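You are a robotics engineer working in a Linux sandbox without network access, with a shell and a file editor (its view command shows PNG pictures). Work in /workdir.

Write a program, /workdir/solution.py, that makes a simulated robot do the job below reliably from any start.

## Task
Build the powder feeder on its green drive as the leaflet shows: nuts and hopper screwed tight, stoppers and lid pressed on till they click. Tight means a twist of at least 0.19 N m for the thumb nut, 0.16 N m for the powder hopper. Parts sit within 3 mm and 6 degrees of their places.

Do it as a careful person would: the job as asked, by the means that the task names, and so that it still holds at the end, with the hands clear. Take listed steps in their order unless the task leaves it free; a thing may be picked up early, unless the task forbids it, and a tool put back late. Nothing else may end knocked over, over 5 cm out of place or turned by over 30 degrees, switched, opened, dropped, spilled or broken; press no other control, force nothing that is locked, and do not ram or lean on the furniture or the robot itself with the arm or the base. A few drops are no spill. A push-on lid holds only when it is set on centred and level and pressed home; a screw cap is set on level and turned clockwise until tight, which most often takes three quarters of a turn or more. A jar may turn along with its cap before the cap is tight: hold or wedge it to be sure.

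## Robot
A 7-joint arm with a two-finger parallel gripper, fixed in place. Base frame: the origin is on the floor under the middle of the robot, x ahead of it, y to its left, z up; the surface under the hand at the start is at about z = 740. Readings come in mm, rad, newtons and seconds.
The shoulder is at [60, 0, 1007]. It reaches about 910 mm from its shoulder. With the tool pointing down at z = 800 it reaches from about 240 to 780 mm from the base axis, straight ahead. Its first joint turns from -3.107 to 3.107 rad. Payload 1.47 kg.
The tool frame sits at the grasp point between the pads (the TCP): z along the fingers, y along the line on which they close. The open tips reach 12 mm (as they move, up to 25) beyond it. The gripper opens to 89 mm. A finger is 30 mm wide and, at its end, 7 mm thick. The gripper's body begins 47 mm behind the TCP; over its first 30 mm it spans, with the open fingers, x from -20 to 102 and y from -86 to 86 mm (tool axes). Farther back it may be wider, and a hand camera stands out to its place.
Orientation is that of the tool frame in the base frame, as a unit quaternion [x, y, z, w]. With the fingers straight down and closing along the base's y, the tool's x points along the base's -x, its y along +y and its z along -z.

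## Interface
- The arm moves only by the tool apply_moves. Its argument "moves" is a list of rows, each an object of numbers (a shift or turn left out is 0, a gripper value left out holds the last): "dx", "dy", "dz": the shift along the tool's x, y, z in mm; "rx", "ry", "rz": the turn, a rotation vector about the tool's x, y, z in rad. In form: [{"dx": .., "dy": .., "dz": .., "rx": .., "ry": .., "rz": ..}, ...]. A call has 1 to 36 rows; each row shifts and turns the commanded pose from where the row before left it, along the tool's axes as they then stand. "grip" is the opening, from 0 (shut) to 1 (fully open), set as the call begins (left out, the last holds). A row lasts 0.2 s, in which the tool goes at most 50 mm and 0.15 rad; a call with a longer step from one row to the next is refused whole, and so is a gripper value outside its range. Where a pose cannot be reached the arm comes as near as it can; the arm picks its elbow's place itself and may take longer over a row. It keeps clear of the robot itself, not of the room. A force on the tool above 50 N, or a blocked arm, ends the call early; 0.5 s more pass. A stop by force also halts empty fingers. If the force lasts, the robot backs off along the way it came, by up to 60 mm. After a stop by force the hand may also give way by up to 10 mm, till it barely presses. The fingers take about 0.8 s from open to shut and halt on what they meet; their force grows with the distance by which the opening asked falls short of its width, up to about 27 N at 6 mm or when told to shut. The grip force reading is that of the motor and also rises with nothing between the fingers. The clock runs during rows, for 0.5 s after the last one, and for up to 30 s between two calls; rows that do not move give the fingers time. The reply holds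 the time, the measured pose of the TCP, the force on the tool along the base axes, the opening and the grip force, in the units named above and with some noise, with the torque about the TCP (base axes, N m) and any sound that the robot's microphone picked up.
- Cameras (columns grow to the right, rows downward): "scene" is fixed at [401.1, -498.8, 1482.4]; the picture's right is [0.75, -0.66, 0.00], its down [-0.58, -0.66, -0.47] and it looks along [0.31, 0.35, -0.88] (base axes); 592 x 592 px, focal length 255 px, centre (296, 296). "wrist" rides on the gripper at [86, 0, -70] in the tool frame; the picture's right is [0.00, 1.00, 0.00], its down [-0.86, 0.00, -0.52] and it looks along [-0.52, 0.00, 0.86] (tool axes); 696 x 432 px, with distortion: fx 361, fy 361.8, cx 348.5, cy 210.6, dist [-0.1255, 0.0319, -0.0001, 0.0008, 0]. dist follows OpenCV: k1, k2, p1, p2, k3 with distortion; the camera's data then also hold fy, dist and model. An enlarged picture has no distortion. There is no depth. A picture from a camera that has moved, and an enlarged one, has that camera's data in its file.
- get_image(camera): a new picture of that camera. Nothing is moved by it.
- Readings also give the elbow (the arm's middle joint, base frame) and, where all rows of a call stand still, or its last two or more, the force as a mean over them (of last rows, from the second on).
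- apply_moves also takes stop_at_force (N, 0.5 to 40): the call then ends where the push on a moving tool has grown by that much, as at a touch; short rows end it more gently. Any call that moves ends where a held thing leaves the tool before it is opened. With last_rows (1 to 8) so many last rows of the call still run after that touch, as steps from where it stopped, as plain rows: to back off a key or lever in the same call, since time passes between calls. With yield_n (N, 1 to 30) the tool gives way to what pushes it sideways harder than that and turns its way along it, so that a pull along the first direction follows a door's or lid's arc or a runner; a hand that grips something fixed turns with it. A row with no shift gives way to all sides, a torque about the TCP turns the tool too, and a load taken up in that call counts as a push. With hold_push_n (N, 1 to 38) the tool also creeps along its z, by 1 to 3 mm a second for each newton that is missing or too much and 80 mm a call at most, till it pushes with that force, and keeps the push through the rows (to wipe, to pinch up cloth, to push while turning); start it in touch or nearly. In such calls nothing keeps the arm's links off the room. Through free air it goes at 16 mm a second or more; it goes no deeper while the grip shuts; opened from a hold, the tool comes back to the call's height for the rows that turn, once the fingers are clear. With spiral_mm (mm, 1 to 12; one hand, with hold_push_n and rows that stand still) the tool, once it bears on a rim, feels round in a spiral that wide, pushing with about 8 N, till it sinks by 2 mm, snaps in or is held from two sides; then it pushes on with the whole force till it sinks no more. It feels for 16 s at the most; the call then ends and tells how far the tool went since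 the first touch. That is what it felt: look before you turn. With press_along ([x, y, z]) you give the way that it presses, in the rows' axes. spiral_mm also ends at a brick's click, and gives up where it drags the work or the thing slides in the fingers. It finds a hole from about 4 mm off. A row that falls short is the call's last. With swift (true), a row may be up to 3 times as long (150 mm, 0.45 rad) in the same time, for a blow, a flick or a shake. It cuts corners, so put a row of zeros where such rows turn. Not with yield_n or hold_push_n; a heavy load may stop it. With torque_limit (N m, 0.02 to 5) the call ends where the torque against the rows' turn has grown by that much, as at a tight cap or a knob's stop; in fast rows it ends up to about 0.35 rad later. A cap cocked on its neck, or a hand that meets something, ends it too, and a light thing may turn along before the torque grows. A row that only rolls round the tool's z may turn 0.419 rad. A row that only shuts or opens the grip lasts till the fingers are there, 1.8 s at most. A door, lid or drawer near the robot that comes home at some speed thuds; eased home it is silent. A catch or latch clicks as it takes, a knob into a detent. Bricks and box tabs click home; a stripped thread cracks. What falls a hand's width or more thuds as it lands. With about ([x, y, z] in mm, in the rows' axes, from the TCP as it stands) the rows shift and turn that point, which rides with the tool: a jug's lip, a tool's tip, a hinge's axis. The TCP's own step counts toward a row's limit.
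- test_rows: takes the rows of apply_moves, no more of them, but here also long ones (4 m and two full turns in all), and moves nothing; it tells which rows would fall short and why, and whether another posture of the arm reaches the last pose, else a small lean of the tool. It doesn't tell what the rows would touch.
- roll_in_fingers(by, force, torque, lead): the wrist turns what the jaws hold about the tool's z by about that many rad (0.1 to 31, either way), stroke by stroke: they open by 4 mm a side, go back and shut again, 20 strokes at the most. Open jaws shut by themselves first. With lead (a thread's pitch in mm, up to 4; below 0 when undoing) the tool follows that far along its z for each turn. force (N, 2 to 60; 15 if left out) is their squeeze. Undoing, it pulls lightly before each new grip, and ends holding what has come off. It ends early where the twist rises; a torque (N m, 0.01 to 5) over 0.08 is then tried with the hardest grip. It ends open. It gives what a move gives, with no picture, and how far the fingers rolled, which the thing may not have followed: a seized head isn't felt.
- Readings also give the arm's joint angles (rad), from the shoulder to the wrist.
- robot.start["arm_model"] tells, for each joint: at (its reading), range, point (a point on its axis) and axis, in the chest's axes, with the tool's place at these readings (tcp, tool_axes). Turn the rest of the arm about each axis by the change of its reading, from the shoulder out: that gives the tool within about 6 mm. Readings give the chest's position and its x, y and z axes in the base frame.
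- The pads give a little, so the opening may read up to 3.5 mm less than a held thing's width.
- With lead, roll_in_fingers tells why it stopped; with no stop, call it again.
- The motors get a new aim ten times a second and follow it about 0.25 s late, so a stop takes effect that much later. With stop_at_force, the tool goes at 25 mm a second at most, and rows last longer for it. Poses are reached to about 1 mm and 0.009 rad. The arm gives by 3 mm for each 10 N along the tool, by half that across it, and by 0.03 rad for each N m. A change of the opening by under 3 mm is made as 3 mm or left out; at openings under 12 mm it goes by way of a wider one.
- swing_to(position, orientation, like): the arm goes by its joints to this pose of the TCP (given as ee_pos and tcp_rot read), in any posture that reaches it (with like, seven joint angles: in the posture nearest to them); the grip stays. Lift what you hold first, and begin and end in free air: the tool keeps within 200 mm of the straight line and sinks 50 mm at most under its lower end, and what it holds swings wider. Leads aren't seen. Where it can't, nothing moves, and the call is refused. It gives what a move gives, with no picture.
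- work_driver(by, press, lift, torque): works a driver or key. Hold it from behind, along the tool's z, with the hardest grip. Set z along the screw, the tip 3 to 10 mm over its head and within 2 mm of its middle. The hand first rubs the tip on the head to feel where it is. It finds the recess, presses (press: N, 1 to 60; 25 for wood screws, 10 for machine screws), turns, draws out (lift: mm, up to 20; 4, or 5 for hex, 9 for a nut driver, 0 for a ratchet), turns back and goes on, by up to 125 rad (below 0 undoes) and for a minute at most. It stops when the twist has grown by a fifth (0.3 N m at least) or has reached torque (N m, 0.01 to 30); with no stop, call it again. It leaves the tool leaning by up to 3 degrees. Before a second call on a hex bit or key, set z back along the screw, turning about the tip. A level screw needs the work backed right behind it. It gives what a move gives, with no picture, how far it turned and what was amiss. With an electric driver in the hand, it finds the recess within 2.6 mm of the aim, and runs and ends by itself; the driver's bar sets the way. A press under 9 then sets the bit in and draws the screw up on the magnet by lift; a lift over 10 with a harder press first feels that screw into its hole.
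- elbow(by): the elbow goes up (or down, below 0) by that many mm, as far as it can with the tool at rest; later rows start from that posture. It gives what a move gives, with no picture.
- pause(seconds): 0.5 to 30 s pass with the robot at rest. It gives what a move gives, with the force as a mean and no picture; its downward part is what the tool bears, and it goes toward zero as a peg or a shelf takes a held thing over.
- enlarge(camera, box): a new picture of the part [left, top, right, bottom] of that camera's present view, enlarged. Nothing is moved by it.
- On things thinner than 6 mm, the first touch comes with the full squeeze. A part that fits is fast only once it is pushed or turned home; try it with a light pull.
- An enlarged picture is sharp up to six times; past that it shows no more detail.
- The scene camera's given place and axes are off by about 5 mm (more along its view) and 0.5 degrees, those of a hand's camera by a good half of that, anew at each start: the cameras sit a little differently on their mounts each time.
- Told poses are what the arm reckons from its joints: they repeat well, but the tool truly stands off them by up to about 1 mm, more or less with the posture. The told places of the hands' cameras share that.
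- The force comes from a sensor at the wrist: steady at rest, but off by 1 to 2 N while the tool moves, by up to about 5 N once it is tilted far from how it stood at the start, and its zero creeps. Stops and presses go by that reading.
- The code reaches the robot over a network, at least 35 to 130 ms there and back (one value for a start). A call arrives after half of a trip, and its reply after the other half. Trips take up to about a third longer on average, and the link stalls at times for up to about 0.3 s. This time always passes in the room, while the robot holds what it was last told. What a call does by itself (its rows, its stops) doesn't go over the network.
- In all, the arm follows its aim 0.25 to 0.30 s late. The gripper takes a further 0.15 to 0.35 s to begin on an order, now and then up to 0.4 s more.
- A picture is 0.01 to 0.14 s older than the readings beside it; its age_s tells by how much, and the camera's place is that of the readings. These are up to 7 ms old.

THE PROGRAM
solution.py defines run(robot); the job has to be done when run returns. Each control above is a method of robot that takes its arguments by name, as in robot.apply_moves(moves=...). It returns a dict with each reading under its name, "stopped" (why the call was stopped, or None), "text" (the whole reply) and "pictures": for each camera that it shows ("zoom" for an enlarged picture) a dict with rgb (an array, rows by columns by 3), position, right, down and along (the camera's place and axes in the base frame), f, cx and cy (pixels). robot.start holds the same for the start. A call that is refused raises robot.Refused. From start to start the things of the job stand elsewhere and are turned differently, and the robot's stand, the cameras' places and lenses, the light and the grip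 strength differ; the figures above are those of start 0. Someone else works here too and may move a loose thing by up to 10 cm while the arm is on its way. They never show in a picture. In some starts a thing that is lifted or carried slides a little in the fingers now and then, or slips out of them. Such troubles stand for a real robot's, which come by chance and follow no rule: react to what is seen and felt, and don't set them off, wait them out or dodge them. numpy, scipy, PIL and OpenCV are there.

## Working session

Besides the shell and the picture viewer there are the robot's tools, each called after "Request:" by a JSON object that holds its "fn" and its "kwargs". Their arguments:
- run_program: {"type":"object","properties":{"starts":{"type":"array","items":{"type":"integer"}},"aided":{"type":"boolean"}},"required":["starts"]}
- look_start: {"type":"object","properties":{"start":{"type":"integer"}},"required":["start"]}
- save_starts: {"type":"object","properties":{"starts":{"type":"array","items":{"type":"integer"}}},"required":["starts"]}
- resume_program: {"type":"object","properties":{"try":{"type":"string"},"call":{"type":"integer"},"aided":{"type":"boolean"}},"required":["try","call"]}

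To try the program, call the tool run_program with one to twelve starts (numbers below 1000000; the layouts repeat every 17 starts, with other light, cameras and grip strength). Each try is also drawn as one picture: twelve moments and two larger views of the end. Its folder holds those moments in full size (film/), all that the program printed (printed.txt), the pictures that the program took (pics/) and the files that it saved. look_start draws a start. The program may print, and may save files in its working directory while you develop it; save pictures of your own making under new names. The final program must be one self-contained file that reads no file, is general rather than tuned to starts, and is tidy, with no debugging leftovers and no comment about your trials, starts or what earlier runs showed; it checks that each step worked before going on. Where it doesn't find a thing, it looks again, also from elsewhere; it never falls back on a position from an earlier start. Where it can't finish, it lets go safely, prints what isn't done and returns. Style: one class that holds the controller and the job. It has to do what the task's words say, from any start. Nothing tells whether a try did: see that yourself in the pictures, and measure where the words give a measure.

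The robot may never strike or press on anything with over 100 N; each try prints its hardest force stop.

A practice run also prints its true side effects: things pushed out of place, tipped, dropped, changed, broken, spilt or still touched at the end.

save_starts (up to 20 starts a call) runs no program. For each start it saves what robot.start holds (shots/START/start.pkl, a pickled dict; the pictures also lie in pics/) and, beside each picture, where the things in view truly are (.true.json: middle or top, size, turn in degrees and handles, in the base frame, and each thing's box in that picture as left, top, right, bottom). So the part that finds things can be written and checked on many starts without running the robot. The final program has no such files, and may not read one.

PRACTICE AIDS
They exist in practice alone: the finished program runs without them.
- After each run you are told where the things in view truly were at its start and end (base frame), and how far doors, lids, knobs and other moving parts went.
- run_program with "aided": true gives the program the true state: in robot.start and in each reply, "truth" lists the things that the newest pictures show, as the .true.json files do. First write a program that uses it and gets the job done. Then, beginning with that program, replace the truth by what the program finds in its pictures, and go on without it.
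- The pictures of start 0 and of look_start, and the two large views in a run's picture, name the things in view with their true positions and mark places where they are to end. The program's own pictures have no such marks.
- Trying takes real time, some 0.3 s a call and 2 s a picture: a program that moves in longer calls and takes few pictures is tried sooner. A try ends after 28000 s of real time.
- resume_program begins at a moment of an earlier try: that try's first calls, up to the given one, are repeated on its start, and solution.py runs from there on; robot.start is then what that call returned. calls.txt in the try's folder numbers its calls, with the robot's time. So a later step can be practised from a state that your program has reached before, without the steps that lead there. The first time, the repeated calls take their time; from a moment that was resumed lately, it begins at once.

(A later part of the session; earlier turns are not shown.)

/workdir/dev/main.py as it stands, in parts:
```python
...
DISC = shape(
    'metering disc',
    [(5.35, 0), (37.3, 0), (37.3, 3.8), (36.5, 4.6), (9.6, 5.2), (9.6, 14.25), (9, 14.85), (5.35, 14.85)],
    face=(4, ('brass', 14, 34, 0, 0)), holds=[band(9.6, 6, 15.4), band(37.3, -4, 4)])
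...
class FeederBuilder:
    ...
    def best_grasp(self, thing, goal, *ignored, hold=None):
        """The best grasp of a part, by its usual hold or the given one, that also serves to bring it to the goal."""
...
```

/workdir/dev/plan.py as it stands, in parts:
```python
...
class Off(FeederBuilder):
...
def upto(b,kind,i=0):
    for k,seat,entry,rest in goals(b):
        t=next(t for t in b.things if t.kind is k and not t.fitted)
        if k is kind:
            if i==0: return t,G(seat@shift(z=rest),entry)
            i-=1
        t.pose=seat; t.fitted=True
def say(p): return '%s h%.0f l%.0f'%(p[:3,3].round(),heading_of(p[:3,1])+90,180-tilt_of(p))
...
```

```bash
cd /workdir; sed -n 930,1330p dev/main.py
```

```text
                    if not is_clear(way[-1], gap):
                        break
                else:
                    if all(is_clear(way[0], width) for width in np.linspace(self.gap(), gap, 3)):
                        return way
        raise LookupError('there is no free way for the hand')

    def travel(self, end, gap=None):
        """Goes to a pose in free air, passing over whatever stands in between, with the fingers set to the gap."""
        self.raise_elbow()
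        self.goal = between(self.goal, self.tool(), 0.35)
        way = self.route(self.goal, end, self.gap() if gap is None else gap)
        if gap is not None and abs(gap - self.gap()) > 2:
            self.go(way[:1])
            self.set_gap(gap)
        self.go(way + [end], step=45 if self.held is None else 25, rest=3)

    def raise_elbow(self):
        if abs(self.state['joint angles'][2]) > 0.55:
            self.command('elbow', by=150)
            self.goal = self.tool()

    def swing_home(self):
        """Takes the usual posture, high over the middle of the bench."""
        self.command('swing_to', position=HOME[:3, 3].tolist(), like=[0, 0, 0, 1.9, 0, 1.1, 0],
                     orientation=Rotation.from_matrix(HOME[:3, :3]).as_quat().tolist())
        self.goal = self.tool()

    # ------------------------------------------------------------ looking

    def view_of(self, picture):
        """A hand camera's picture with its pose; the picture's own axes are finer than the tool's reading."""
        tool = self.tool()
        if picture is not self.lens:
            tool[:3, :3] = (camera_pose(picture) @ inverse(self.camera))[:3, :3]
        told = tool @ self.camera
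        return Record(rgb=np.asarray(picture['rgb'], np.uint8), told=told, pose=told @ nudge(self.mount),
                      fx=picture['f'], fy=picture.get('fy', picture['f']), cx=picture['cx'],
                      cy=picture['cy'], dist=picture.get('dist'), slopes={}, tool=tool, gap=self.gap())

    def wide_view(self):
        return self.view_of(self.robot.get_image(camera='wrist')['pictures']['wrist'])

    def close_view(self, points, margin):
        """An enlarged picture of the points and a margin round them."""
        camera = self.view_of(self.lens)
        pixels = project(camera, points)
        border = margin / pixel_size(camera, points.mean(0))
        size = np.array(camera.rgb.shape[1::-1])
        half = np.minimum(np.maximum(np.ptp(pixels, axis=0) / 2 + border, size / 12), size / 2)
        middle = np.clip((pixels.min(0) + pixels.max(0)) / 2, half, size - half)
        box = np.r_[middle - half, middle + half].astype(int).tolist()
        return self.view_of(self.robot.enlarge(camera='wrist', box=box)['pictures']['zoom'])

    def view_part(self, kind, pose, margin):
        return self.close_view(apply(pose, np.vstack([edge[0] for edge in kind.edges])), margin)

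    def viewpoint(self, point, distance, gap=FULL_GAP, heading=0.0, lean=0.0, below=0.0, aside=0.0):
        """A free tool pose that has the point that far off, so many degrees below and beside the picture's middle."""
        points, ray = self.obstacles(), self.camera @ turn(x=-below) @ turn(y=aside)
        offsets = points[np.linalg.norm(points - point, axis=1) > 60] - point

        def screening(pose):
            line = unit(apply(pose, self.camera[:3, 3]) - point)
            return 40 * ((offsets @ line > 0) & (np.linalg.norm(np.cross(offsets, line), axis=1) < 10)).any()

        options = [(extra / 2 + abs(swing) + abs(tilt - lean),
                    shift(*point) @ downward(self.bearing(point) + heading + swing, tilt)
                    @ shift(*-apply(ray, (0, 0, distance + extra))))
                   for extra, swing, tilt in product((0, 20, 45, 80, 130, 190), (0, -25, 25, -55, 55, -90, 90),
                                                     np.arange(lean % 4 - 16, 60, 4))]
        best = self.cheapest(options, gap, points, least=15, sequel=screening)
        if best is None:
            raise LookupError('there is no room to look from')
        return best.pose

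    def look_round(self, aside=0.0):
        """Wide pictures of the whole work place, from places high above it."""
        views = []
        for radius, lean, bearings in ((640, 42, (14, -9, -32)), (500, 25, (-34, -8, 18)), (380, 15, (30, -30))):
            for bearing in bearings:
                self.travel(shift(*self.shoulder[:2]) @ turn(z=bearing + aside)
                            @ shift(radius, 0, LOOKOUT) @ downward(0, lean), FULL_GAP)
                views.append(add_tones(self.wide_view()))
        return views

    def is_free(self, thing, pose):
        """Tells whether a thing could be at this pose: on the own side of the bench, and not within another.

        One that was upset may lie on any large thing, and against any that it cannot be mistaken for.
        """
        point = middle_of(thing.kind, pose) if thing.upset else pose[:3, 3]
        for other in self.things:
            if other is not thing and other.pose is not None and (hues(other.kind) & hues(thing.kind) or not thing.upset):
                local = apply(inverse(other.pose), point)
                shell = other.kind.shell[other.kind.shell[:, 2] >= 0, :2]
                if -45 < local[2] < other.kind.face[0] + (-1 if thing.upset and other.kind.size > 60 else 30) and (
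                        ((local[:2] > shell.min(0)) & (local[:2] < shell.max(0))).all() if other.kind.keyed
                        else np.linalg.norm(local[:2]) < np.linalg.norm(shell, axis=1).max() + 3):
                    return False
        return np.linalg.norm((self.room - point)[:, :2], axis=1).min() > 10

    def likeliest(self, thing, views):
        """The pose at which the views show a thing best; one that was upset may lie anywhere, and anyhow."""
        kind = thing.kind
        heights = [DRIVE_HEIGHT] if kind is DRIVE else [0] if kind is COVER else np.arange(0, 33, 4)
        searches = [(WITHIN_REACH, heights)]
        if thing.upset:
            views = [without(view, [other for other in self.things if other.fitted]) for view in views]
            x, y = self.drive.pose[:2, 3]
            searches = [(WITHIN_REACH, np.arange(-4 * min(kind.face[0] // 8, 5), 41, 4)),
                        (((x - 110, x + 110), (y - 140, y + 140)), np.arange(44, 181 if kind is STIRRER else 105, 4))]
        found = []
        for window, heights in searches:
            for lying in (False, True) if thing.upset and kind.lies else (False,):
                for score, pose in sightings(views, kind, window, BENCH + np.array(heights), lying):
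                    middle = middle_of(kind, pose)[:2]
                    misses = sum(np.linalg.norm(middle - miss[:2]) < 5 + kind.size / 4 for miss in thing.misses)
                    near = thing.upset and np.exp(-(np.linalg.norm(middle - thing.last[:2]) / 120) ** 2)
                    found.append((score * 0.3 ** misses * (1 + near), pose))
        for score, pose in sorted(found, key=lambda sighting: -sighting[0]):
            if score > 0.12 and self.is_free(thing, pose):
                self.note('found', kind.name, pose[:3, 3], heading_of(pose[:3, 0]), tilt_of(pose), score)
                return pose
        return None

    def locate(self, views):
        """Finds all things that are still loose in the views, and the tray with its bare pegs."""
        loose = sorted((thing for thing in self.things if not thing.fitted), key=lambda thing: thing.upset)
        for thing in loose:
            if thing.pose is not None and not thing.misses:
                thing.last = middle_of(thing.kind, thing.pose)
            thing.pose = None
        for thing in loose:
            thing.pose = self.likeliest(thing, views)
        self.tray = tray_top(views)
        grid = level_grid(WITHIN_REACH, BENCH + TRAY_HEIGHT + PEG_HEIGHT)
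        pegs = grid[evidence(views, grid, ['metal'])[0]['metal'] > .5]
        pegs = pegs[KDTree(self.tray[:, :2]).query(pegs[:, :2])[0] < 3]
        parts = [apply(thing.pose, thing.kind.shell) for thing in self.things if thing.pose is not None]
        self.pegs = pegs[KDTree(np.vstack(parts + [self.room])[:, :2]).query(pegs[:, :2])[0] > 6]

    def survey(self):
        """Finds the drive, the parts and what bounds the work place, and calibrates the hand camera."""
        self.swing_home()
        views = []
        for aside in (0, -6, 4):
            views += self.look_round(aside)
            self.room = surroundings(views)
            self.locate(views)
            if all(thing.pose is not None for thing in self.things):
                break
        if self.drive.pose is None:
            raise RuntimeError('the drive was not found')
        self.calibrate()
        self.drive.fitted = True
        for view in views:
            view.pose = view.told @ nudge(self.mount)
        self.room = surroundings(views)
        self.locate(views)
        for thing in self.things:
            if thing.kind is STIRRER and thing.pose is not None:
                self.cup = apply(thing.pose, circle(0, 0, 28, 41, 6)[0])
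        grid = level_grid(WITHIN_REACH, BENCH, 10)
        self.bare = grid[ndimage.binary_erosion(evidence(views, grid, ['bench'])[0]['bench'] > .5, iterations=5)]

    def calibrate(self):
        """Finds how the camera truly sits on the hand, and the drive's exact pose, from views all round it."""
        drive, views, poses = self.drive, [], []
        for distance, heading, lean, below in (
                (230, 0, 20, -8), (260, 0, 0, -18), (175, 0, 0, 14), (190, 0, 40, 4), (200, -55, 0, -14),
                (170, -105, 0, 8), (200, 55, 0, -14), (170, 105, 0, 8)):
            self.travel(self.viewpoint(drive.pose[:3, 3] + 15 * UP, distance, FULL_GAP, heading, lean, below))
            view = self.view_part(DRIVE, drive.pose, 10)
            pose = slide_search(view, DRIVE, drive.pose, 12, depth=10)
            pose = slide_search(view, DRIVE, pose, 0.6, depth=1, spin=0 if views else 8)
            pose, share = refine([view], DRIVE, pose, (2, 2, 2, .3, .3, .3))
            self.note('cal', pose[:3, 3], heading_of(pose[:3, 0]), share)
            if share > 0.4:
                drive.pose = drive.pose if views else shift(*pose[:3, 3]) @ turn(z=heading_of(pose[:3, 0]))
                views.append(view)
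                poses.append(pose)
        if len(views) < 6:
            raise RuntimeError('the drive was not seen well enough')
        start, values = drive.pose, np.zeros(10)

        def errors(values):
            for view in views:
                view.pose = view.told @ nudge(values[:6])
            drive.pose = start @ shift(*values[6:9]) @ turn(z=values[9])
            return np.concatenate([misfit(match, drive.pose) for match in matches]
                                  + [values[:6] / (3, 3, 6, .4, .4, .4)])

        for reach in (1.5, 3.0, 2.0, 1.5):
            matches = [match_edges(view, DRIVE, pose, reach) for view, pose in zip(views, poses)]
            values = least_squares(errors, values, loss='soft_l1', f_scale=0.5).x
            errors(values)
            poses = [drive.pose] * len(views)
        self.mount = values[:6]
        self.note('mount', self.mount, drive.pose[:3, 3], heading_of(drive.pose[:3, 0]),
                  [np.sqrt((misfit(m, drive.pose) ** 2).mean()) for m in matches])

    def note(self, *words):
        pass

    def measure(self, thing, goal=None):
        """Measures a standing part from above and from a slant. Tells whether it is where it was thought.

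        If it is to go to a goal, the second look is taken from over the grasp.
        """
        kind = thing.kind
        peak = (0, 0, kind.height)
        span = np.abs(kind.shell[:, :2]).max()
        freedom = (2, 2, 1, 0, 0, 1 if kind.period else 0)
        gap, lean, below = (self.opening(thing, kind.holds[0]), 5, -20) if span < 20 else (FULL_GAP, 20, -10)
        self.travel(self.viewpoint(apply(thing.pose, peak), 150 + span, gap, lean=lean, below=below), gap)
        first = self.view_part(kind, thing.pose, 10)
        pose = slide_search(first, kind, thing.pose, 8, spin=6 if kind.keyed else kind.period / 2)
        pose = slide_search(first, kind, pose, 1.5, depth=5, spin=2 if kind.period else 0)
        pose, share = refine([first], kind, pose, freedom)
        self.note('first', kind.name, pose[:3, 3], share)
        if share < 0.35:
            return False
        thing.pose = pose
        grasp = goal and self.best_grasp(thing, goal)
        if grasp and self.clearance(self.hover(thing, grasp.pose), gap, self.obstacles(thing)) > 6:
            self.travel(self.hover(thing, grasp.pose))
        else:
            self.travel(self.viewpoint(apply(pose, peak), 130 + span, gap, below=8))
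        other = self.view_part(kind, pose, 8)
        again = search(other, kind, pose, [7 * sight(first, kind, pose), other.pose[:3, 0]])
        again, share = refine([other], kind, again, freedom)
        top, miss = meeting_point([first.pose[:3, 3], other.pose[:3, 3]], [apply(pose, peak), apply(again, peak)])
        pose = between(pose, again, 0.5)
        pose = shift(*(top - apply(pose, peak))) @ pose
        self.note('second', kind.name, again[:3, 3], pose[:3, 3], heading_of(pose[:3, 0]), share, miss)
        if share < 0.3 or miss > 1.5:
            return False
        thing.pose = pose
        return True

    def inspect(self, thing):
        """Measures a part from three sides, however it lies. Tells whether it is there."""
        kind, views = thing.kind, []
        middle = middle_of(kind, thing.pose)
        for below, aside in ((-16, -24), (-16, 24), (4, 0)):
            self.travel(self.viewpoint(middle, 140 + kind.size, below=below, aside=aside), FULL_GAP)
            views.append(self.close_view(middle[None], 0.7 * kind.size + 6))
        pose, share = lie_of(views, kind, thing.pose)
        self.note('inspect', kind.name, middle_of(kind, pose), tilt_of(pose), heading_of(pose[:3, 2]), share)
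        if share < 0.4:
            return False
        level = shift(*middle_of(kind, pose)) @ turn(z=heading_of(pose[:3, 0])) @ shift(z=-kind.height / 2)
        thing.pose = level if tilt_of(pose) < 2 else pose
        return True

    def seen_in_hand(self, kind, expected, play):
        """Where the picture shows a gripped part in the tool frame, if it shows within that play of the expected."""
        view = self.view_part(kind, self.tool() @ expected, 6 + play)
        pose, closing = view.tool @ expected, view.tool[:3, 1]
        ray = sight(view, kind, pose)
        spins = [1.5 * play * pose[:3, 2]] if kind.period else [1.5 * play * UP] if kind is RING else []
        found = search(view, kind, pose, [play * np.cross(ray, closing), play * ray, closing],
                       [2 * play * closing, *spins])
        pose, share = better_fit(view, kind, (pose, found), (2, 2, 2, 2, 2, 2 if kind.period else 0))
        change = inverse(view.tool) @ pose @ inverse(expected)
        self.note('in hand', kind.name, apply(inverse(view.tool) @ pose - expected, (0, 0, kind.height)),
                  Rotation.from_matrix(change[:3, :3]).as_rotvec(degrees=True), share)
        return inverse(view.tool) @ pose if share > 0.35 else None

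    def slide(self, kind, before, after):
        """How far a part has moved between two poses in the tool frame, as far as the camera can tell."""
        slides = apply(after - before, kind.shell)
        ray = unit(apply(after, (0, 0, kind.height)) - self.camera[:3, 3])
        return np.linalg.norm(slides - 0.7 * np.outer(slides @ ray, ray), axis=1).mean()

    def has_slid(self):
        """Looks whether the held part has moved in the fingers, and takes its new place if so."""
        kind = self.held.kind
        seen = self.seen_in_hand(kind, self.seen, 6)
        if seen is None:
            seen = self.seen_in_hand(kind, self.seen, 15)
        if seen is None or min(self.slide(kind, before, seen) for before in (self.seen, self.grip)) < 0.5:
            return False
        self.note('SLID')
        self.grip = seen @ inverse(self.seen) @ self.grip
        self.seen = seen
        return True

    def height_over(self, kind, seat, guess):
        """Measures, from where the hand is, how far a part stands above its seat."""
        pose = seat @ shift(z=guess)
        view = self.view_part(kind, pose, 10)
        spin = 0 if kind.keyed else kind.period / 2
        found = [search(view, kind, pose, [reach * UP, 1.5 * view.pose[:3, 0]], [spin * UP]) for reach in (2, 7)]
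        pose, share = better_fit(view, kind, found, (1, 1, 2, 0, 0, kind.period > 0))
        offset, ray = apply(pose - seat, (0, 0, kind.height)), sight(view, kind, pose)
        # The part's size tells its distance less well than the seat's axis does.
        offset -= ray * (offset[:2] @ ray[:2]) / (ray[:2] @ ray[:2] + 0.06)
        self.note('height', kind.name, (pose - seat)[:3, 3], offset, share)
        if share < 0.3 or np.hypot(*offset[:2]) > 2:
            raise LookupError(f'the {kind.name} does not show in its place')
        return offset[2]

    # ------------------------------------------------------------ picking and placing

    def opening(self, thing, hold):
        return hold.width + (9 if thing.upset else 16 if hold.width > 40 else 12)

    def grasps(self, thing, hold):
        """Tool poses that take a part by a hold, each with its cost."""
        kind, axis = thing.kind, thing.pose[:3, 2]
        middle = apply(thing.pose, (0, 0, (hold.low + hold.top) / 2))
        half, slant = (hold.top - hold.low) / 2, np.hypot(*axis[:2])
        depth = abs(axis[2]) * half + slant * min(hold.radius + 2, 14)
        # Each variant: the lean, a shift across the pads, and a shift toward the part's top.
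        variants = [(lean, 0, 0) for lean in range(-48, 67, 6)] + [(0, offset, 0) for offset in (-11, -6, 6, 11)]
        if slant > 0.5 and half > 5 and hold.across == 1:
            variants += [(lean, 0, half - 3) for lean in range(-48, 67, 6) if abs(lean) > 30]
        for heading in range(-130, 131, 10):
            toward = self.bearing(middle) + heading
            closing = downward(toward)[:3, 1]
            lengthwise = (closing @ axis) * axis
            wanted = hold.along * unit(lengthwise) + hold.across * unit(closing - lengthwise)
            if closing @ wanted < 0.994:
                continue
            square = shift(*middle) @ turn(*np.degrees(np.cross(closing, wanted)))
            for lean, offset, topward in variants:
                across = 0.85 * FINGER_HALF_WIDTH * np.clip(lean / 40, -1, 1)
                height = (FINGER_HALF_WIDTH - abs(across)) * abs(np.sin(np.radians(lean))) - depth
                hand = shift(*(topward * axis)) @ square @ shift(z=height) @ downward(toward, lean)
                cost = ((abs(lean) + angle_between(hand[:3, 2], -axis)) / 2 + 5 * (lean < 0) + abs(heading) / 15
                        + 4 * abs(offset) + 10 * (topward > 0) + 30 * kind.keyed * abs(closing @ thing.pose[:3, 1])
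                        + 40 * sum(turn_between(hand, failed) < 20 for failed in thing.failed))
                for side in (-44.0, 44.0) if kind is RING else (0,):
                    yield cost, hand @ shift(across + offset, side, -tip_reach(hold.width))

    def cheapest(self, options, gap, points, rise=0.0, lift=0.0, price=0.0, least=1.0, sequel=lambda pose: 0.0):
        """The best of some (cost, pose) options that clears the points by the least room, or None.

        The arm has to reach the pose and that much rise over it, and the way straight down has to be
        free. The fingertips may stand just over what lies beneath them, and the pose may be lifted for
        that, at a price for each mm. The sequel tells what else a pose will cost.
        """
        best, ahead = Record(pose=None, cost=np.inf), shift(z=tip_reach(gap - 14) - tip_reach(gap))
        for cost, pose in sorted(options, key=lambda option: option[0]):
            if cost >= best.cost:
                break
            if not (self.reaches(pose) and self.reaches(shift(z=rise) @ pose)):
                continue
            near = points[np.linalg.norm(points - apply(pose, (0, 0, -170)), axis=1) < 350]
            afar = np.linalg.norm((near - apply(pose, (0, 0, tip_reach(gap))))[:, :2], axis=1) > gap / 2 + 35
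            for height in np.arange(0, lift + 0.1, 1.5):
                lifted = shift(z=height) @ pose
                floor = lowest_tip(lifted @ ahead, gap) - 0.5
                if floor < BENCH or cost + price * height >= best.cost:
                    continue
                beside = near[afar | (near[:, 2] > floor)]
                room = self.clearance(lifted @ ahead, gap, beside)
                total = cost + price * height + 3 * max(10 - room, 0) + 20 * max(3 - room, 0)
                if room > least and total < best.cost and all(
                        self.clearance(shift(z=over) @ lifted @ ahead, gap, beside) > 0 for over in range(10, 91, 10)):
                    total += sequel(lifted)
                    if total < best.cost:
                        best = Record(pose=lifted, cost=total, lift=height)
                if room + lift - height < 0:
                    break
        return None if best.pose is None else best

    def best_place(self, kind, hold, grip, goal, points):
        """The best tool pose that brings a part to its goal, or as near over it as the fingertips allow."""
        options = []
        for angle in (0,) if kind.keyed else range(0, 360, 10):
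            pose = goal.pose @ turn(z=angle) @ inverse(grip)
            heading = wrap(heading_of(pose[:3, 1]) + 90 - self.bearing(pose[:3, 3]))
            if abs(heading) < 150 and pose[2, 2] < -0.34 and abs(pose[2, 1]) < 0.35:
                options.append((abs(heading) / 10 + turn_between(pose, self.goal) / 12 + 50 * abs(pose[2, 1])
                                + 2 * max(144 - tilt_of(pose), 0), pose))
        return self.cheapest(options, hold.width + 7, points, goal.entry + 20, goal.entry / 2, 25)

    def best_grasp(self, thing, goal, *ignored, hold=None):
        """The best grasp of a part, by its usual hold or the given one, that also serves to bring it to the goal."""
        kind, others = thing.kind, self.obstacles(thing, *ignored)
        hold, slant = hold or kind.holds[0], np.hypot(*thing.pose[:2, 2])

        def placing(pose):
            place = self.best_place(kind, hold, inverse(pose) @ thing.pose, goal, others)
            return np.inf if place is None else slant * place.cost

        lift = np.interp(slant, (0, 1), (min(hold.top - hold.low - 2, 8), min(hold.radius - 2.5, 9)))
        options = [(cost, pose) for cost, pose in self.grasps(thing, hold)
                   if abs(angle_between(-pose[:3, 2], thing.pose[:3, 2]) - tilt_of(goal.pose)) < 70]
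        grasp = self.cheapest(options, self.opening(thing, hold), self.obstacles(*ignored), self.rise(kind),
                              lift, 8, sequel=placing)
        return grasp and Record(**vars(grasp), hold=hold, goal=goal)

    def resting_places(self, thing):
        """Goals for a part on the bare bench, well away from everything: upright, on its side or as it is."""
        kind, tilt = thing.kind, tilt_of(thing.pose)
        reach = np.linalg.norm((self.bare - self.shoulder)[:, :2], axis=1)
        room = KDTree(self.obstacles(thing)[:, :2]).query(self.bare[:, :2])[0]
```

```bash
cd /workdir; sed -n 1330,1740p dev/main.py
```

```text
        room = KDTree(self.obstacles(thing)[:, :2]).query(self.bare[:, :2])[0]
        way = np.linalg.norm(self.bare - thing.pose[:3, 3], axis=1)
        spot = self.bare[np.argmax(np.minimum(room, 150) - np.abs(reach - 450) / 2 - way / 10)]
        poses = [shift(*spot) @ turn(z=heading_of(self.drive.pose[:3, 0]))] if kind.stands else []
        tilts = ([90] if kind.lies else [78] if tilt > 100 else []) + [tilt] * int(10 < tilt < 80 or tilt > 100)
        poses += [lying_at(kind, spot, self.bearing(spot) + away, tilt)
                  for tilt, away in product(tilts, (90, -90, 130, -130, 50, -50))]
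        return [Record(pose=pose, entry=12, aside=True) for pose in poses]

    def leads_on(self, thing, stop, goal):
        """Tells whether a part could be brought to a goal after it has been laid down at a stop."""
        pose, thing.pose = thing.pose, stop.pose
        grasp = self.best_grasp(thing, goal)
        thing.pose = pose
        return grasp is not None

    def plan_move(self, thing, goals):
        """The grasp that brings a part to the first of the goals, or else to the best stop on the way, or None."""
        goals = [goal for goal in goals
                 if not (goal.aside and 80 < tilt_of(goal.pose) < 100) or self.leads_on(thing, goal, goals[0])]
        for askew, goal, hold in product((False, True), goals, thing.kind.holds):
            if hold.askew == askew and (goal.aside or hold is thing.kind.holds[0]):
                grasp = self.best_grasp(thing, goal, hold=hold)
                if grasp:
                    return grasp
        return None

    def plan_sweep(self, thing):
        """Where the shut fingertips start, and how they shift, to push a part toward more room; or None."""
        shell, others = apply(thing.pose, thing.kind.shell), self.obstacles(thing)
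        bottom, top = shell[:, 2].min(), shell[:, 2].max()
        others = others[others[:, 2] > bottom + 3]
        walls, ways = KDTree(others[:, :2]), []
        for way in range(0, 360, 15):
            room = [walls.query((shell + turn(z=way)[:3, 0] * far)[:, :2])[0].min() for far in range(0, 81, 10)]
            ways += [(index - min(room[index], 40) / 2, way, 10 * index) for index in (2, 4, 6, 8)
                     if min(room[1:index + 1]) > min(room[0], 4) - 1]
        for _, way, far in sorted(ways):
            frame = shift(*middle_of(thing.kind, thing.pose)[:2], bottom + 1) @ turn(z=way)
            back, sweep = apply(inverse(frame), shell)[:, 0].min(), frame[:3, 0] * (far + 5)

            def sweeping(pose):
                stops = [shift(*(share * sweep)) @ pose for share in np.linspace(0, 1, 9)]
                near = others[others[:, 2] > lowest_tip(pose, 0) - 0.5]
                free = all(self.reaches(stop) and self.clearance(stop, 0, near) > 1 for stop in stops)
                return 0 if free and min(self.clearance(stop, 0, shell) for stop in stops[:5]) < -3 else np.inf

            options = [(abs(lean) / 2 + abs(aside) + behind,
                        frame @ shift(back - behind, aside) @ downward(heading, lean) @ shift(z=-tip_reach(0)))
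                       for behind, aside, heading, lean
                       in product((12, 20), (-10, 0, 10), range(0, 360, 90), range(-30, 31, 15))
                       if abs(wrap(way + heading - self.bearing(frame[:3, 3]))) < 135]
            push = self.cheapest(options, 0, self.obstacles(), 30, max(top - bottom - 5, 0), 2, sequel=sweeping)
            if push:
                return push.pose, sweep
        return None

    def dislodge(self, thing):
        """Pushes a fallen part that the fingers do not get round toward more room."""
        thing.failed = []
        plan = self.plan_sweep(thing)
        if plan:
            start, sweep = plan
            self.note('sweep', start[:3, 3], heading_of(start[:3, 0]), 180 - tilt_of(start), sweep)
            self.travel(self.hover(thing, start), 0)
            self.feel_down(self.goal[2, 3] - start[2, 3], 5, step=2)
            self.follow([shift(*sweep) @ self.goal], step=4, stop_at_force=10)
            self.follow([shift(*(-3 * unit(sweep))) @ self.goal])

    def make_room(self, thing, goal):
        """Sets aside a part on the bench, if there is one that keeps the hand from a thing. Tells whether it did."""
        grasp = self.best_grasp(thing, goal)
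        if grasp and grasp.cost < 80:
            return False
        for other in self.things:
            if (other is not thing and not other.fitted and other.pose is not None and other.kind.stands
                    and other.pose[2, 3] < BENCH + 10 and np.linalg.norm((other.pose - thing.pose)[:3, 3]) < 250):
                freed = self.best_grasp(thing, goal, other)
                if freed and (grasp is None or freed.cost < grasp.cost - 50):
                    goals = self.resting_places(other)
                    self.examine(other, goals[0])
                    self.set_down(self.pick(other, goals))
                    return True
        return False

    def rise(self, kind):
        """How far a part is lifted straight up to come free of its holder."""
        return 55.0 if kind is STIRRER else 32.0

    def hover(self, thing, pose):
        """The tool pose over the given one at which the fingertips are well above a part."""
        top = apply(thing.pose, thing.kind.shell)[:, 2].max()
        return shift(z=top + 18 - lowest_tip(pose, thing.kind.holds[0].width)) @ pose

    def examine(self, thing, goal):
        """Takes a close look at a part that is to go to a goal, and raises LookupError if it is not there."""
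        inspected = thing.upset and self.inspect(thing)
        measured = tilt_of(thing.pose) < 0.1 and self.measure(thing, goal)
        if not (measured or inspected) or thing.upset and not self.is_free(thing, thing.pose):
            thing.misses.append(middle_of(thing.kind, thing.pose))
            thing.upset = True
            raise LookupError(f'the {thing.kind.name} is not where it was seen')

    def pick(self, thing, goals):
        """Lifts a part with a grasp that suits one of the goals. Gives that goal."""
        kind, standing = thing.kind, tilt_of(thing.pose) < 0.1
        grasp = None if thing.upset and len(thing.failed) > 1 else self.plan_move(thing, goals)
        if grasp is None:
            if thing.upset:
                self.dislodge(thing)
            raise LookupError(f'the fingers could not get round the {kind.name}')
        width, top = grasp.hold.width, (0, 0, kind.height)
        self.note('grasp', grasp.pose[:3, 3], heading_of(grasp.pose[:3, 0]), 180 - tilt_of(grasp.pose), grasp.lift, width, grasp.cost, tilt_of(grasp.goal.pose), grasp.goal.aside)
        thing.failed.append(grasp.pose)
        self.travel(self.hover(thing, grasp.pose), self.opening(thing, grasp.hold))
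        self.settle(shift(z=-13) @ self.hover(thing, grasp.pose), 0.7)
        if self.feel_down(self.goal[2, 3] - grasp.pose[2, 3] + min(grasp.lift, 2.5), 5, step=2):
            if self.tool()[2, 3] > grasp.pose[2, 3] + 3:
                raise LookupError(f'the fingers met something on their way round the {kind.name}')
            self.follow([shift(z=0.5 + tip_reach(width) - tip_reach(self.gap())) @ self.goal], rest=1)
        expected = inverse(self.tool()) @ thing.pose
        self.set_gap(0)
        if not grasp.hold.least < self.gap() < width + 3:
            raise LookupError(f'the fingers missed the {kind.name}')
        expected[1, 3] = (inverse(grasp.pose) @ thing.pose)[1, 3]
        self.seen = self.seen_in_hand(kind, expected, 1.5 if standing else 4)
        if self.seen is None:
            if not thing.upset:
                raise LookupError(f'the {kind.name} does not sit in the fingers as it should')
            # Where it fell, other things may hide it from the camera; it is looked at again before it is let go.
            self.seen = expected
        if standing or self.slide(kind, expected, self.seen) < 1.5:
            self.grip = shift(y=apply(self.seen - expected, top)[1]) @ expected
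        else:
            self.grip = self.seen
        self.held, self.hold, self.clicks = thing, grasp.hold, 0
        thing.misses, thing.failed = [], []
        self.follow([shift(z=self.rise(kind)) @ self.goal], step=8, rest=2)
        return grasp.goal

    def plan_place(self, goal):
        place = self.best_place(self.held.kind, self.hold, self.grip, goal, self.obstacles())
        if place is None:
            raise LookupError(f'the hand cannot bring the {self.held.kind.name} to its place with this grip')
        return place.pose

    def lower(self, place, force, slack=1.0):
        """Feels its way down to a tool pose, on past chamfers. Gives how far above it the tool stays."""
        left = self.tool()[2, 3] - place[2, 3]
        for _ in range(5):
            before = left
            touched = self.feel_down(left + 2.5, force)
            left = self.tool()[2, 3] - place[2, 3]
            if not touched or left < slack or before - left < 0.7:
                break
        return left

    def hover_over(self, goal, height):
        """The tool's pose at a goal, and its pose with the held part that high over the goal's entry."""
        place = self.plan_place(goal)
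        return place, shift(z=goal.entry + height - (place @ self.grip - goal.pose)[2, 3]) @ place

    def put(self, goal):
        """Lowers the held part onto its seat."""
        self.travel(self.hover_over(goal, 14)[1])
        for spiral in (2.5, 2.5, 4, 4):
            self.has_slid()
            place, above = self.hover_over(goal, 3)
            self.note('place', place[:3, 3], heading_of(place[:3, 0]), angle_between(place[:3, 2], -UP), (place @ self.grip - goal.pose)[2, 3])
            self.settle(above)
            left = self.lower(place, 5)
            if left > 3 and not self.has_slid():
                self.note('blocked', left, (self.tool() @ self.grip - goal.pose)[:3, 3])
                self.follow([], rest=10, hold_push_n=6, spiral_mm=spiral, press_along=(-self.goal[2, :3]).tolist())
                self.goal = self.tool()
                left = self.lower(place, 5)
            self.note('short by', left, (self.tool() @ self.grip - goal.pose)[:3, 3])
            if left <= 3 or (self.tool() @ self.grip - goal.pose)[2, 3] < 2:
                return
            self.follow([shift(z=(above - self.tool())[2, 3] + 6) @ self.goal], step=4, rest=3)
        raise LookupError(f'the {self.held.kind.name} does not go into its place')

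    def release(self):
        """Opens the fingers a little and draws them up off the part."""
        thing, self.held = self.held, None
        thing.pose = self.tool() @ self.grip
        self.set_gap(self.hold.width + 7)
        self.follow([self.hover(thing, self.goal)], step=10, rest=3)

    def set_down(self, goal):
        """Sets the held part down, by feel, at a goal that is not its seat."""
        thing = self.held
        self.travel(self.hover_over(goal, 14)[1])
        self.has_slid()
        place, above = self.hover_over(goal, 0)
        self.settle(above)
        self.lower(place, 5)
        self.release()
        thing.pose, thing.upset = goal.pose, thing.upset or tilt_of(goal.pose) > 1

    def put_away(self):
        """Sets the held part down on the bench, or where it came from, or else on what is beneath it."""
        thing = self.held
        for goal in self.resting_places(thing) + [Record(pose=thing.pose, entry=self.rise(thing.kind) - 10)]:
            with suppress(LookupError):
                if self.held:
                    self.set_down(goal)
        if self.held:
            self.feel_down(self.goal[2, 3] - BENCH, 5, step=3)
            self.release()
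            thing.upset = True

    def free_hand(self):
        """Sets down whatever is held, draws the hand up and undoes any awkward posture of the arm."""
        self.goal = self.tool()
        if self.held:
            self.put_away()
        self.set_gap(min(self.gap() + 8, FULL_GAP))
        self.follow([self.eased(shift(z=50) @ self.goal)], step=15)
        self.raise_elbow()
        roll, _, twist, bend = self.state['joint angles'][2:6]
        if abs(roll) > 1.2 or abs(twist) > 2.2 or bend < 0:
            raised = self.eased(shift(z=LOOKOUT - self.goal[2, 3]) @ self.goal)
            self.follow([raised, shift(*(HOME - raised)[:3, 3]) @ raised], step=25)
            self.swing_home()

    def shows_near(self, thing, goal):
        """Looks whether a part that has just left the fingers near its seat has stayed there."""
        if thing.pose is None or thing.misses or thing.failed or np.linalg.norm((thing.pose - goal.pose)[:2, 3]) > 15:
            return False
        thing.pose = goal.pose
        return self.inspect(thing)

    def fit(self, kind, seat, entry, rest=0.0):
        """Fetches a part and sets it on its seat, which it first meets at the entry's height.

        It comes to rest that high over the seat. Gives the thing.
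        """
        thing = next(thing for thing in self.things if thing.kind is kind and not thing.fitted)
        goal, in_doubt = Record(pose=seat @ shift(z=rest), entry=entry, aside=False), False
        for attempt in range(20):
            try:
                if in_doubt:
                    self.free_hand()
                    if not self.shows_near(thing, goal):
                        self.locate(self.look_round((0, -6, 4)[attempt % 3]))
                    elif is_seated(kind, thing.pose, goal.pose):
                        break
                    in_doubt = False
                if thing.pose is None:
                    thing.upset = True
                    raise LookupError(f'the {kind.name} was not found')
                self.examine(thing, goal)
                if self.make_room(thing, goal):
                    continue
                reached = self.pick(thing, [goal] + self.resting_places(thing))
                if reached.aside:
                    self.set_down(reached)
                    continue
                self.put(goal)
                self.release()
                thing.upset = True
                height = self.height_over(kind, seat, rest)
                if abs(height - rest) > 3.2:
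                    raise LookupError(f'the {kind.name} does not seem to sit right')
                thing.pose = seat @ shift(z=height)
                break
            except LookupError as mishap:
                print(f'Looking again: {mishap}.')
                self.note('MISHAP', mishap)
                in_doubt = True
        else:
            raise RuntimeError(f'the {kind.name} could not be fitted')
        thing.pose, thing.fitted = seat @ shift(z=(thing.pose - seat)[2, 3] if rest else 0), True
        return thing

    # ------------------------------------------------------------ pressing and screwing

    def press_home(self, thing, seat):
        """Presses a part down with the shut fingertips until it clicks."""
        kind = thing.kind
        top = apply(seat, (0, 0, kind.height))
        poses = [(abs(heading) / 10, shift(*top) @ downward(self.bearing(top) + heading) @ shift(z=-tip_reach(0)))
                 for heading in range(-90, 91, 15)]
        press = self.cheapest(poses, 0, self.obstacles(thing), 30)
        if press is None:
            raise RuntimeError(f'the fingers cannot get at the {kind.name}')
        # The arm gives outward under load, so a push that is to go straight down aims a little inward.
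        push = 0.15 * unit((self.shoulder - top) * (1, 1, 0)) - UP
        for _ in range(3):
            self.travel(shift(z=20) @ press.pose, 0)
            self.settle(shift(z=7) @ press.pose, 0.8)
            earlier = self.clicks
            self.feel_down(10, 4)
            for depth in (10, 4, 4, 4, 4, 4):
                if depth > 4 or self.clicks == earlier and self.state['wrist_force'][2] < 33:
                    self.follow([shift(*(depth * push)) @ self.goal], step=1.5, rest=1)
            self.follow([shift(z=30) @ press.pose], step=10, rest=3)
            with suppress(LookupError):
                if self.height_over(kind, seat, 0) < (2 if self.clicks else 0.3):
                    thing.pose = seat
                    return
        raise RuntimeError(f'the {kind.name} did not click home')

    def straddle(self, thing):
        """Sets the open fingers upright round a part on its thread."""
        hold = thing.kind.holds[0]
        pose = (shift(*apply(thing.pose, (0, 0, hold.low - 3))) @ downward(self.bearing(thing.pose[:3, 3]))
                @ shift(z=-tip_reach(hold.width)))
        if np.linalg.norm((pose - self.tool())[:3, 3]) > 8:
            above = hold.top - hold.low + 15
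            self.travel(shift(z=above) @ pose, hold.width + 14)
            self.feel_down(above, 8, step=4)
        else:
            self.goal = self.tool()
            self.follow(self.crossing(self.goal, pose), step=5)
        self.settle(pose, 0.6)

    def unwind(self):
        """Rolls the open hand back to the middle of its range, and raises the elbow again."""
        self.goal = self.tool()
        wound = np.degrees(self.state['joint angles'][6])
        self.follow([self.goal @ turn(z=-wound * share) for share in (0.5, 1)], swivel=16)
        self.raise_elbow()

    def screw(self, thing, seat, lead, needed=0.0):
        """Turns a part down its thread till it is tighter than needed or, with no need, nearly down."""
        kind, torque, tight = thing.kind, 0.25 if needed else 0.1, False
        for _ in range(9):
            self.straddle(thing)
            height = self.height_over(kind, seat, (thing.pose - seat)[2, 3])
            thing.pose = seat @ shift(z=height)
            if height < 1.2 and (tight or not needed):
                self.follow([shift(z=kind.height - kind.holds[0].low + 20) @ self.goal], step=10)
                return
            if tight:
                raise RuntimeError(f'the {kind.name} jams on its thread')
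            angle = 2 * np.pi * max(height - (0 if needed else 0.8), 0) / lead + (5 if needed else 0)
            self.command('roll_in_fingers', by=min(float(angle), 30), force=15, torque=torque, lead=lead)
            tight = 'rose to the torque' in self.state['text']
            thing.pose = seat @ shift(z=max(height - self.state['fingers rolled'] * lead / (2 * np.pi), 0))
            if needed and height < 0.3:
                torque = max(torque - 0.025, needed + 0.015)
            self.unwind()
        raise RuntimeError(f'the {kind.name} does not get tight')

    # ------------------------------------------------------------ the job

    def build_chamber(self):
        drive = self.drive.pose
        self.fit(THRUST_WASHER, drive @ shift(z=PLATTER_TOP), entry=20)
        self.fit(DISC, drive @ shift(z=PLATTER_TOP + THRUST_WASHER.height), entry=16)
        self.fit(RING, drive, entry=14)
        self.fit(COVER, drive @ shift(NECK_X, 0, RING.height), entry=28)

    def bolt_cover(self):
        """One nut tightened alone would lever the cover up, so the first is only run down at first."""
        seats = [self.drive.pose @ shift(0, y, RING.height + COVER_THICKNESS) for y in (STUD_Y, -STUD_Y)]
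        for seat in seats:
            self.fit(BRASS_WASHER, seat, entry=20)
        nuts = []
        for seat, needed in zip(seats, (0.0, NUT_TORQUE)):
            seat = seat @ shift(z=BRASS_WASHER.height)
            nuts.append((self.fit(NUT, seat, entry=10, rest=6.4), seat))
            self.screw(*nuts[-1], lead=1.0, needed=needed)
        for nut in nuts:
            self.screw(*nut, lead=1.0, needed=NUT_TORQUE)
        cover = self.things[1]
        planned = cover.pose
        if not self.measure(cover) or np.linalg.norm((cover.pose - planned)[:3, 3]) > 2.5:
            cover.pose = planned
        cover.pose[2, 3] = planned[2, 3]

    def plug_cover(self):
        cover = self.things[1].pose
        for colour, hole in SHOE_HOLES.items():
            self.fit(SHOES[colour], cover @ shift(*hole, COVER_THICKNESS - 19), entry=19)
        for colour, hole in STOPPER_HOLES.items():
            seat = cover @ shift(*hole, 0.5)
            self.press_home(self.fit(STOPPERS[colour], seat, entry=8, rest=1.8), seat)

    def mount_hopper(self):
        seat = self.things[1].pose @ shift(z=COVER_THICKNESS + 2)
        self.screw(self.fit(HOPPER, seat, entry=12, rest=3.3), seat, lead=2.0, needed=HOPPER_TORQUE)
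        self.fit(STIRRER, seat @ shift(z=14), entry=84)
        self.press_home(self.fit(LID, seat @ shift(z=88), entry=29, rest=1.3), seat @ shift(z=88))

    def run(self):
        stages = [('finding the kit', self.survey),
                  ('thrust washer, disc, ring and cover', self.build_chamber),
                  ('brass washers and thumb nuts', self.bolt_cover),
                  ('shoes and stoppers', self.plug_cover),
                  ('hopper, stirrer and lid', self.mount_hopper)]
        try:
            while stages:
                stages[0][1]()
                self.note('STAGE', stages.pop(0)[0])
            print('The feeder is built.')
        except (RuntimeError, LookupError, self.robot.Refused) as reason:
            print(f'Stopped: {reason}. Not done: ' + '; '.join(name for name, _ in stages) + '.')
        with suppress(LookupError, self.robot.Refused):
            self.free_hand()
            self.travel(HOME, FULL_GAP)


def run(robot):
    FeederBuilder(robot).run()
```

```bash
cd /workdir; cat dev/plan.py; cat dev/off.py; cat dev/sum; cat dev/lg; cat dev/exp_drop.py; ls runs | tail -30; ls runs/029_start164 | grep state
```

```text
from off import *
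import time
class Off(FeederBuilder):
        d, n = pickle.load(open(path, 'rb')); vars(s).update(d)
        for t in s.things: t.kind = KINDS[t.kind]
        if not hasattr(s,'crook'): s.upper_arm,s.forearm,s.crook,s.hold=297.7,351.2,np.radians(12.75),None
        s.state={'finger_gap':88.8}
    def note(s,*w): print(*w)
def G(pose,entry): return Record(pose=pose,entry=entry,aside=False)
def goals(b):
    D=b.drive.pose; C=D@shift(NECK_X,0,RING.height); H=C@shift(z=10)
    g=[(THRUST_WASHER,D@shift(z=4),20,0),(DISC,D@shift(z=8),16,0),(RING,D,14,0),(COVER,C,28,0)]
    g+=[(BRASS_WASHER,D@shift(0,y,34),20,0) for y in (61,-61)]+[(NUT,D@shift(0,y,38),10,6.4) for y in (61,-61)]
    g+=[(SHOES[c],C@shift(*h,-11),19,0) for c,h in SHOE_HOLES.items()]+[(STOPPERS[c],C@shift(*h,.5),8,1.8) for c,h in STOPPER_HOLES.items()]
    g+=[(HOPPER,H,12,3.3),(STIRRER,H@shift(z=14),84,0),(LID,H@shift(z=88),29,1.3)]
    return g
def upto(b,kind,i=0):
    for k,seat,entry,rest in goals(b):
        t=next(t for t in b.things if t.kind is k and not t.fitted)
        if k is kind:
            if i==0: return t,G(seat@shift(z=rest),entry)
            i-=1
        t.pose=seat; t.fitted=True
def say(p): return '%s h%.0f l%.0f'%(p[:3,3].round(),heading_of(p[:3,1])+90,180-tilt_of(p))
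if __name__=='__main__':
  for r in sys.argv[1:]:
    b=Off(f'/workdir/runs/{r}/state_finding.pkl'); print(r,len(b.bare),len(b.tray),len(b.pegs),len(b.cup),len(b.room)); at=HOME
    for k,seat,entry,rest in goals(b):
        t=next(t for t in b.things if t.kind is k and not t.fitted); goal=G(seat@shift(z=rest),entry)
        t0=time.time(); g=b.best_grasp(t,goal)
        if g is None: print(k.name,'NONE',t.pose[:3,3])
        else:
            span=np.abs(k.shell[:,:2]).max(); gap,lean,below=(b.opening(t,k.holds[0]),5,-20) if span<20 else (FULL_GAP,20,-10)
            t1=time.time(); v=b.viewpoint(apply(t.pose,(0,0,k.height)),150+span,gap,lean=lean,below=below)
            t2=time.time(); w0=b.route(at,v,gap); b.state['finger_gap']=gap; hv=b.hover(t,g.pose); c=b.clearance(hv,gap,b.obstacles(t)); w1=b.route(v,hv,gap)
            b.held,b.hold,b.grip=t,g.hold,inverse(g.pose)@t.pose; b.state['finger_gap']=g.hold.width
            p,ab=b.hover_over(goal,14); s=shift(z=b.rise(k))@g.pose; w2=b.route(s,ab,g.hold.width); b.held=None; at=shift(z=35)@p
            print(f'{k.name[:12]:12s}','c%.0f'%g.cost,say(g.pose),'| view',say(v),'hc%.0f'%c,'| to',say(p),'| z',*['%.0f>%.0f>%.0f'%(a[2,3],max(q[2,3] for q in w),e[2,3]) for a,w,e in ((v,w1,hv),(s,w2,ab))],'%.1f %.1f %.1fs'%(t1-t0,t2-t1,time.time()-t2))
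        t.pose=seat; t.fitted=True
"""offline helpers"""
import sys, pickle, glob
sys.path.insert(0,'/workdir/dev')
from main import *
import main
np.set_printoptions(precision=2, suppress=True, linewidth=200)
KINDS = {k.name: k for k in [DRIVE, THRUST_WASHER, BRASS_WASHER, DISC, RING, COVER, NUT, HOPPER, STIRRER, LID, *SHOES.values(), *STOPPERS.values()]}
def V(run, n, mount=None):
    f = n if isinstance(n, str) else glob.glob(f'/workdir/runs/{run:03d}_start*/v{n:04d}.pkl')[0] if isinstance(run,int) else f'/workdir/runs/{run}/v{n:04d}.pkl'
    v = Record(**pickle.load(open(f,'rb')))
    if v.rgb.ndim < 3: v.rgb = cv2.imdecode(v.rgb, 1)
    if mount is not None: v.pose = v.told @ nudge(mount)
    return v
def draw(v, items=(), gain=1.0, s=1):
    im = np.clip(v.rgb.astype(float)*gain,0,255).astype(np.uint8)
    if s != 1: im = cv2.resize(im, None, fx=s, fy=s, interpolation=cv2.INTER_CUBIC)
    for i,(k,p) in enumerate(items):
        _, px, _ = shown_edges(v,k,p)
        for u in px: cv2.circle(im, tuple(np.round(((u+.5)*s-.5)*16).astype(int)), 12, [(255,0,0),(0,255,0),(0,255,255)][i%3], -1, cv2.LINE_AA, 4)
    return im
def sheet(ims, cols=2, name='a', size=(696,434)):
    ims = [cv2.resize(i, size, interpolation=cv2.INTER_AREA) if size else i for i in ims]
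    while len(ims)%cols: ims.append(ims[0]*0)
    cv2.imwrite(f'/workdir/pics/{name}.png', np.vstack([np.hstack(ims[i:i+cols]) for i in range(0,len(ims),cols)])[...,::-1])
def crop(v,items,gain=1,s=2):
    k,p=items[0]
    im=draw(v,items,gain,s=s); px=project(v,apply(p,k.shell))*s; c=(px.min(0)+px.max(0))/2; h=max(np.ptp(px,axis=0))/2+15
    return cv2.getRectSubPix(im,(int(2*h),int(2*h)),tuple(c))
#!/bin/bash
# dev/sum RUN_startS [from-pattern] : notes only
dev/lg $1 | grep -E "^(RESULT|FORCED|MISHAP|PICK|inspect|sweep|grasp|first|second|height|blocked|short|SLID|in hand|     true| true|LOCATE)|stops so far.*stopped|passed its limit|blocked" | cut -c1-${W:-150}
#!/bin/bash
# compact view of the newest (or given) run's log
d=${1:-$(ls -d /workdir/runs/* | tail -1)}; [ -d "$d" ] || d=$(ls -d /workdir/runs/$1* | head -1)
sed -e "s/{'moves': /{/; s/ mean force: \[[^]]*\]//; s/ q3\/7 [-0-9. ]*/ /; s/  */ /g; s/ t [0-9.]* / /" $d/log.txt | grep -v '^ pic'
class Drop(Dev):
    def screw(self, thing, seat, lead, needed=0.0):
        if thing.kind is HOPPER and HOPPER.name not in SKIP: super().screw(thing, seat, lead, needed)
    def press_home(self, thing, seat):
        if thing.kind is LID and LID.name not in SKIP: super().press_home(thing, seat)
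    def pick(self, thing, goals):
        if thing.upset and thing.kind.name in SWEEP:
            SWEEP.remove(thing.kind.name); thing.failed = [np.eye(4)] * 2
        return super().pick(thing, goals)
    def note(self, *w):
        super().note(*w)
        if w[0] == 'MISHAP':
            self.count += 1
            if self.count > 6: raise RuntimeError('too many')
    def fit(self, kind, seat, entry, rest=0.0):
        self.count = 0; t0 = self.state['time']; thing = next(t for t in self.things if t.kind is kind and not t.fitted)
        if kind.name in SKIP: return thing
        try:
            super().fit(kind, seat, entry, rest); log('RESULT ok', kind.name, self.count, self.state['time'] - t0)
        except RuntimeError as e:
            log('RESULT FAILED', kind.name, self.count, e); truths(self, kind.name.split()[-1])
            self.free_hand(); thing.fitted = True
            if any(kind is k for k in (RING, COVER, HOPPER)): raise
        return thing
def run(robot):
    b = Drop(Spy(robot)); rng = np.random.default_rng(int(np.asarray(robot.start['pictures']['wrist']['rgb']).sum()))
    b.drops = {}
    for k in KIT[1:]:
        if WHICH is None or k.name in WHICH: b.drops.setdefault(k.name, []).append(round(float(rng.uniform(0, 1.1)), 2))
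    log('DROPS', b.drops)
    try: b.run()
    except Exception:
        import traceback; log(traceback.format_exc()); print(traceback.format_exc()[-600:])
    b.robot.get_image(camera='scene'); b.wide_view()
WHICH = ['white shoe', 'powder hopper', 'stirrer', 'hopper lid']
SKIP = ['white thrust washer', 'metering disc', 'brass washer', 'thumb nut', 'black shoe', 'red stopper', 'blue stopper']
SWEEP = ['white shoe']
024_start129
024_start130
024_start131
024_start132
024_start133
024_start134
025_start135
025_start136
025_start137
025_start140
026_start135
026_start136
026_start137
026_start140
027_start141
027_start142
027_start143
027_start144
028_start146
028_start150
028_start152
028_start157
029_start161
029_start162
029_start164
029_start165
030_start171
030_start172
030_start173
030_start175
state_brass.pkl
state_finding.pkl
state_hopper.pkl
state_locate13.pkl
state_locate134.pkl
state_locate158.pkl
state_locate182.pkl
state_locate202.pkl
state_locate226.pkl
state_locate29.pkl
state_locate320.pkl
state_locate346.pkl
state_locate374.pkl
state_locate396.pkl
state_locate416.pkl
state_locate446.pkl
state_locate486.pkl
state_locate541.pkl
state_locate561.pkl
state_locate581.pkl
state_locate603.pkl
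state_locate623.pkl
state_locate643.pkl
state_locate91.pkl
state_mishap113.pkl
state_mishap143.pkl
state_mishap167.pkl
state_mishap188.pkl
state_mishap211.pkl
state_mishap232.pkl
state_mishap251.pkl
state_mishap280.pkl
state_mishap305.pkl
state_mishap331.pkl
state_mishap359.pkl
state_mishap380.pkl
state_mishap402.pkl
state_mishap429.pkl
state_mishap452.pkl
state_mishap471.pkl
state_mishap526.pkl
state_mishap547.pkl
state_mishap567.pkl
state_mishap587.pkl
state_mishap609.pkl
state_mishap629.pkl
state_mishap649.pkl
state_mishap76.pkl
state_pick134.pkl
state_pick158.pkl
state_pick182.pkl
state_pick202.pkl
state_pick226.pkl
state_pick235.pkl
state_pick264.pkl
state_pick289.pkl
state_pick29.pkl
state_pick320.pkl
state_pick346.pkl
state_pick374.pkl
state_pick396.pkl
state_pick416.pkl
state_pick446.pkl
state_pick455.pkl
state_pick47.pkl
state_pick486.pkl
state_pick510.pkl
state_pick541.pkl
state_pick561.pkl
state_pick581.pkl
state_pick603.pkl
state_pick623.pkl
state_pick643.pkl
state_pick72.pkl
state_pick91.pkl
state_plan102.pkl
state_plan240.pkl
state_plan269.pkl
state_plan294.pkl
state_plan326.pkl
state_plan33.pkl
state_plan352.pkl
state_plan380.pkl
state_plan402.pkl
state_plan422.pkl
state_plan452.pkl
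state_plan460.pkl
state_plan492.pkl
state_plan515.pkl
state_plan53.pkl
state_plan547.pkl
state_plan567.pkl
state_plan587.pkl
state_plan609.pkl
state_plan629.pkl
state_plan649.pkl
state_shoes.pkl
state_thrust.pkl
```

```bash
cd /workdir; cat > /tmp/t1.py <<'E'
from plan import *
for r in ('029_start164','028_start157'):
    b=Off(f'/workdir/runs/{r}/state_finding.pkl')
    t,goal=upto(b,DISC)
    print(r,t.pose[:3,3], b.best_grasp(t,goal) and b.best_grasp(t,goal).cost)
    for o in b.things:
        if o is not t and not o.fitted and np.linalg.norm((o.pose-t.pose)[:3,3])<250:
            g=b.best_grasp(t,goal,o)
            print('  ',o.kind.name,o.pose[:3,3].round(), g and (round(g.cost), say(g.pose)))
E
cp /tmp/t1.py dev/t1.py; cd dev; ./py t1.py; rm t1.py; cd ..; grep -l "metering disc \[ *8[23]" runs/*/log.txt | head -20
```

```text
029_start164 [ 834. -380.  744.] None
   chamber ring [ 698. -270.  740.] None
   powder hopper [ 636. -400.  740.] None
028_start157 [ 790. -410.  744.] 121.11893474167627
   chamber ring [ 756. -238.  740.] (121, '[ 787. -406.  785.] h-49 l36')
   powder hopper [ 680. -368.  740.] (48, '[ 786. -408.  779.] h-29 l36')
runs/024_start130/log.txt
runs/024_start133/log.txt
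runs/028_start150/log.txt
runs/029_start164/log.txt
```

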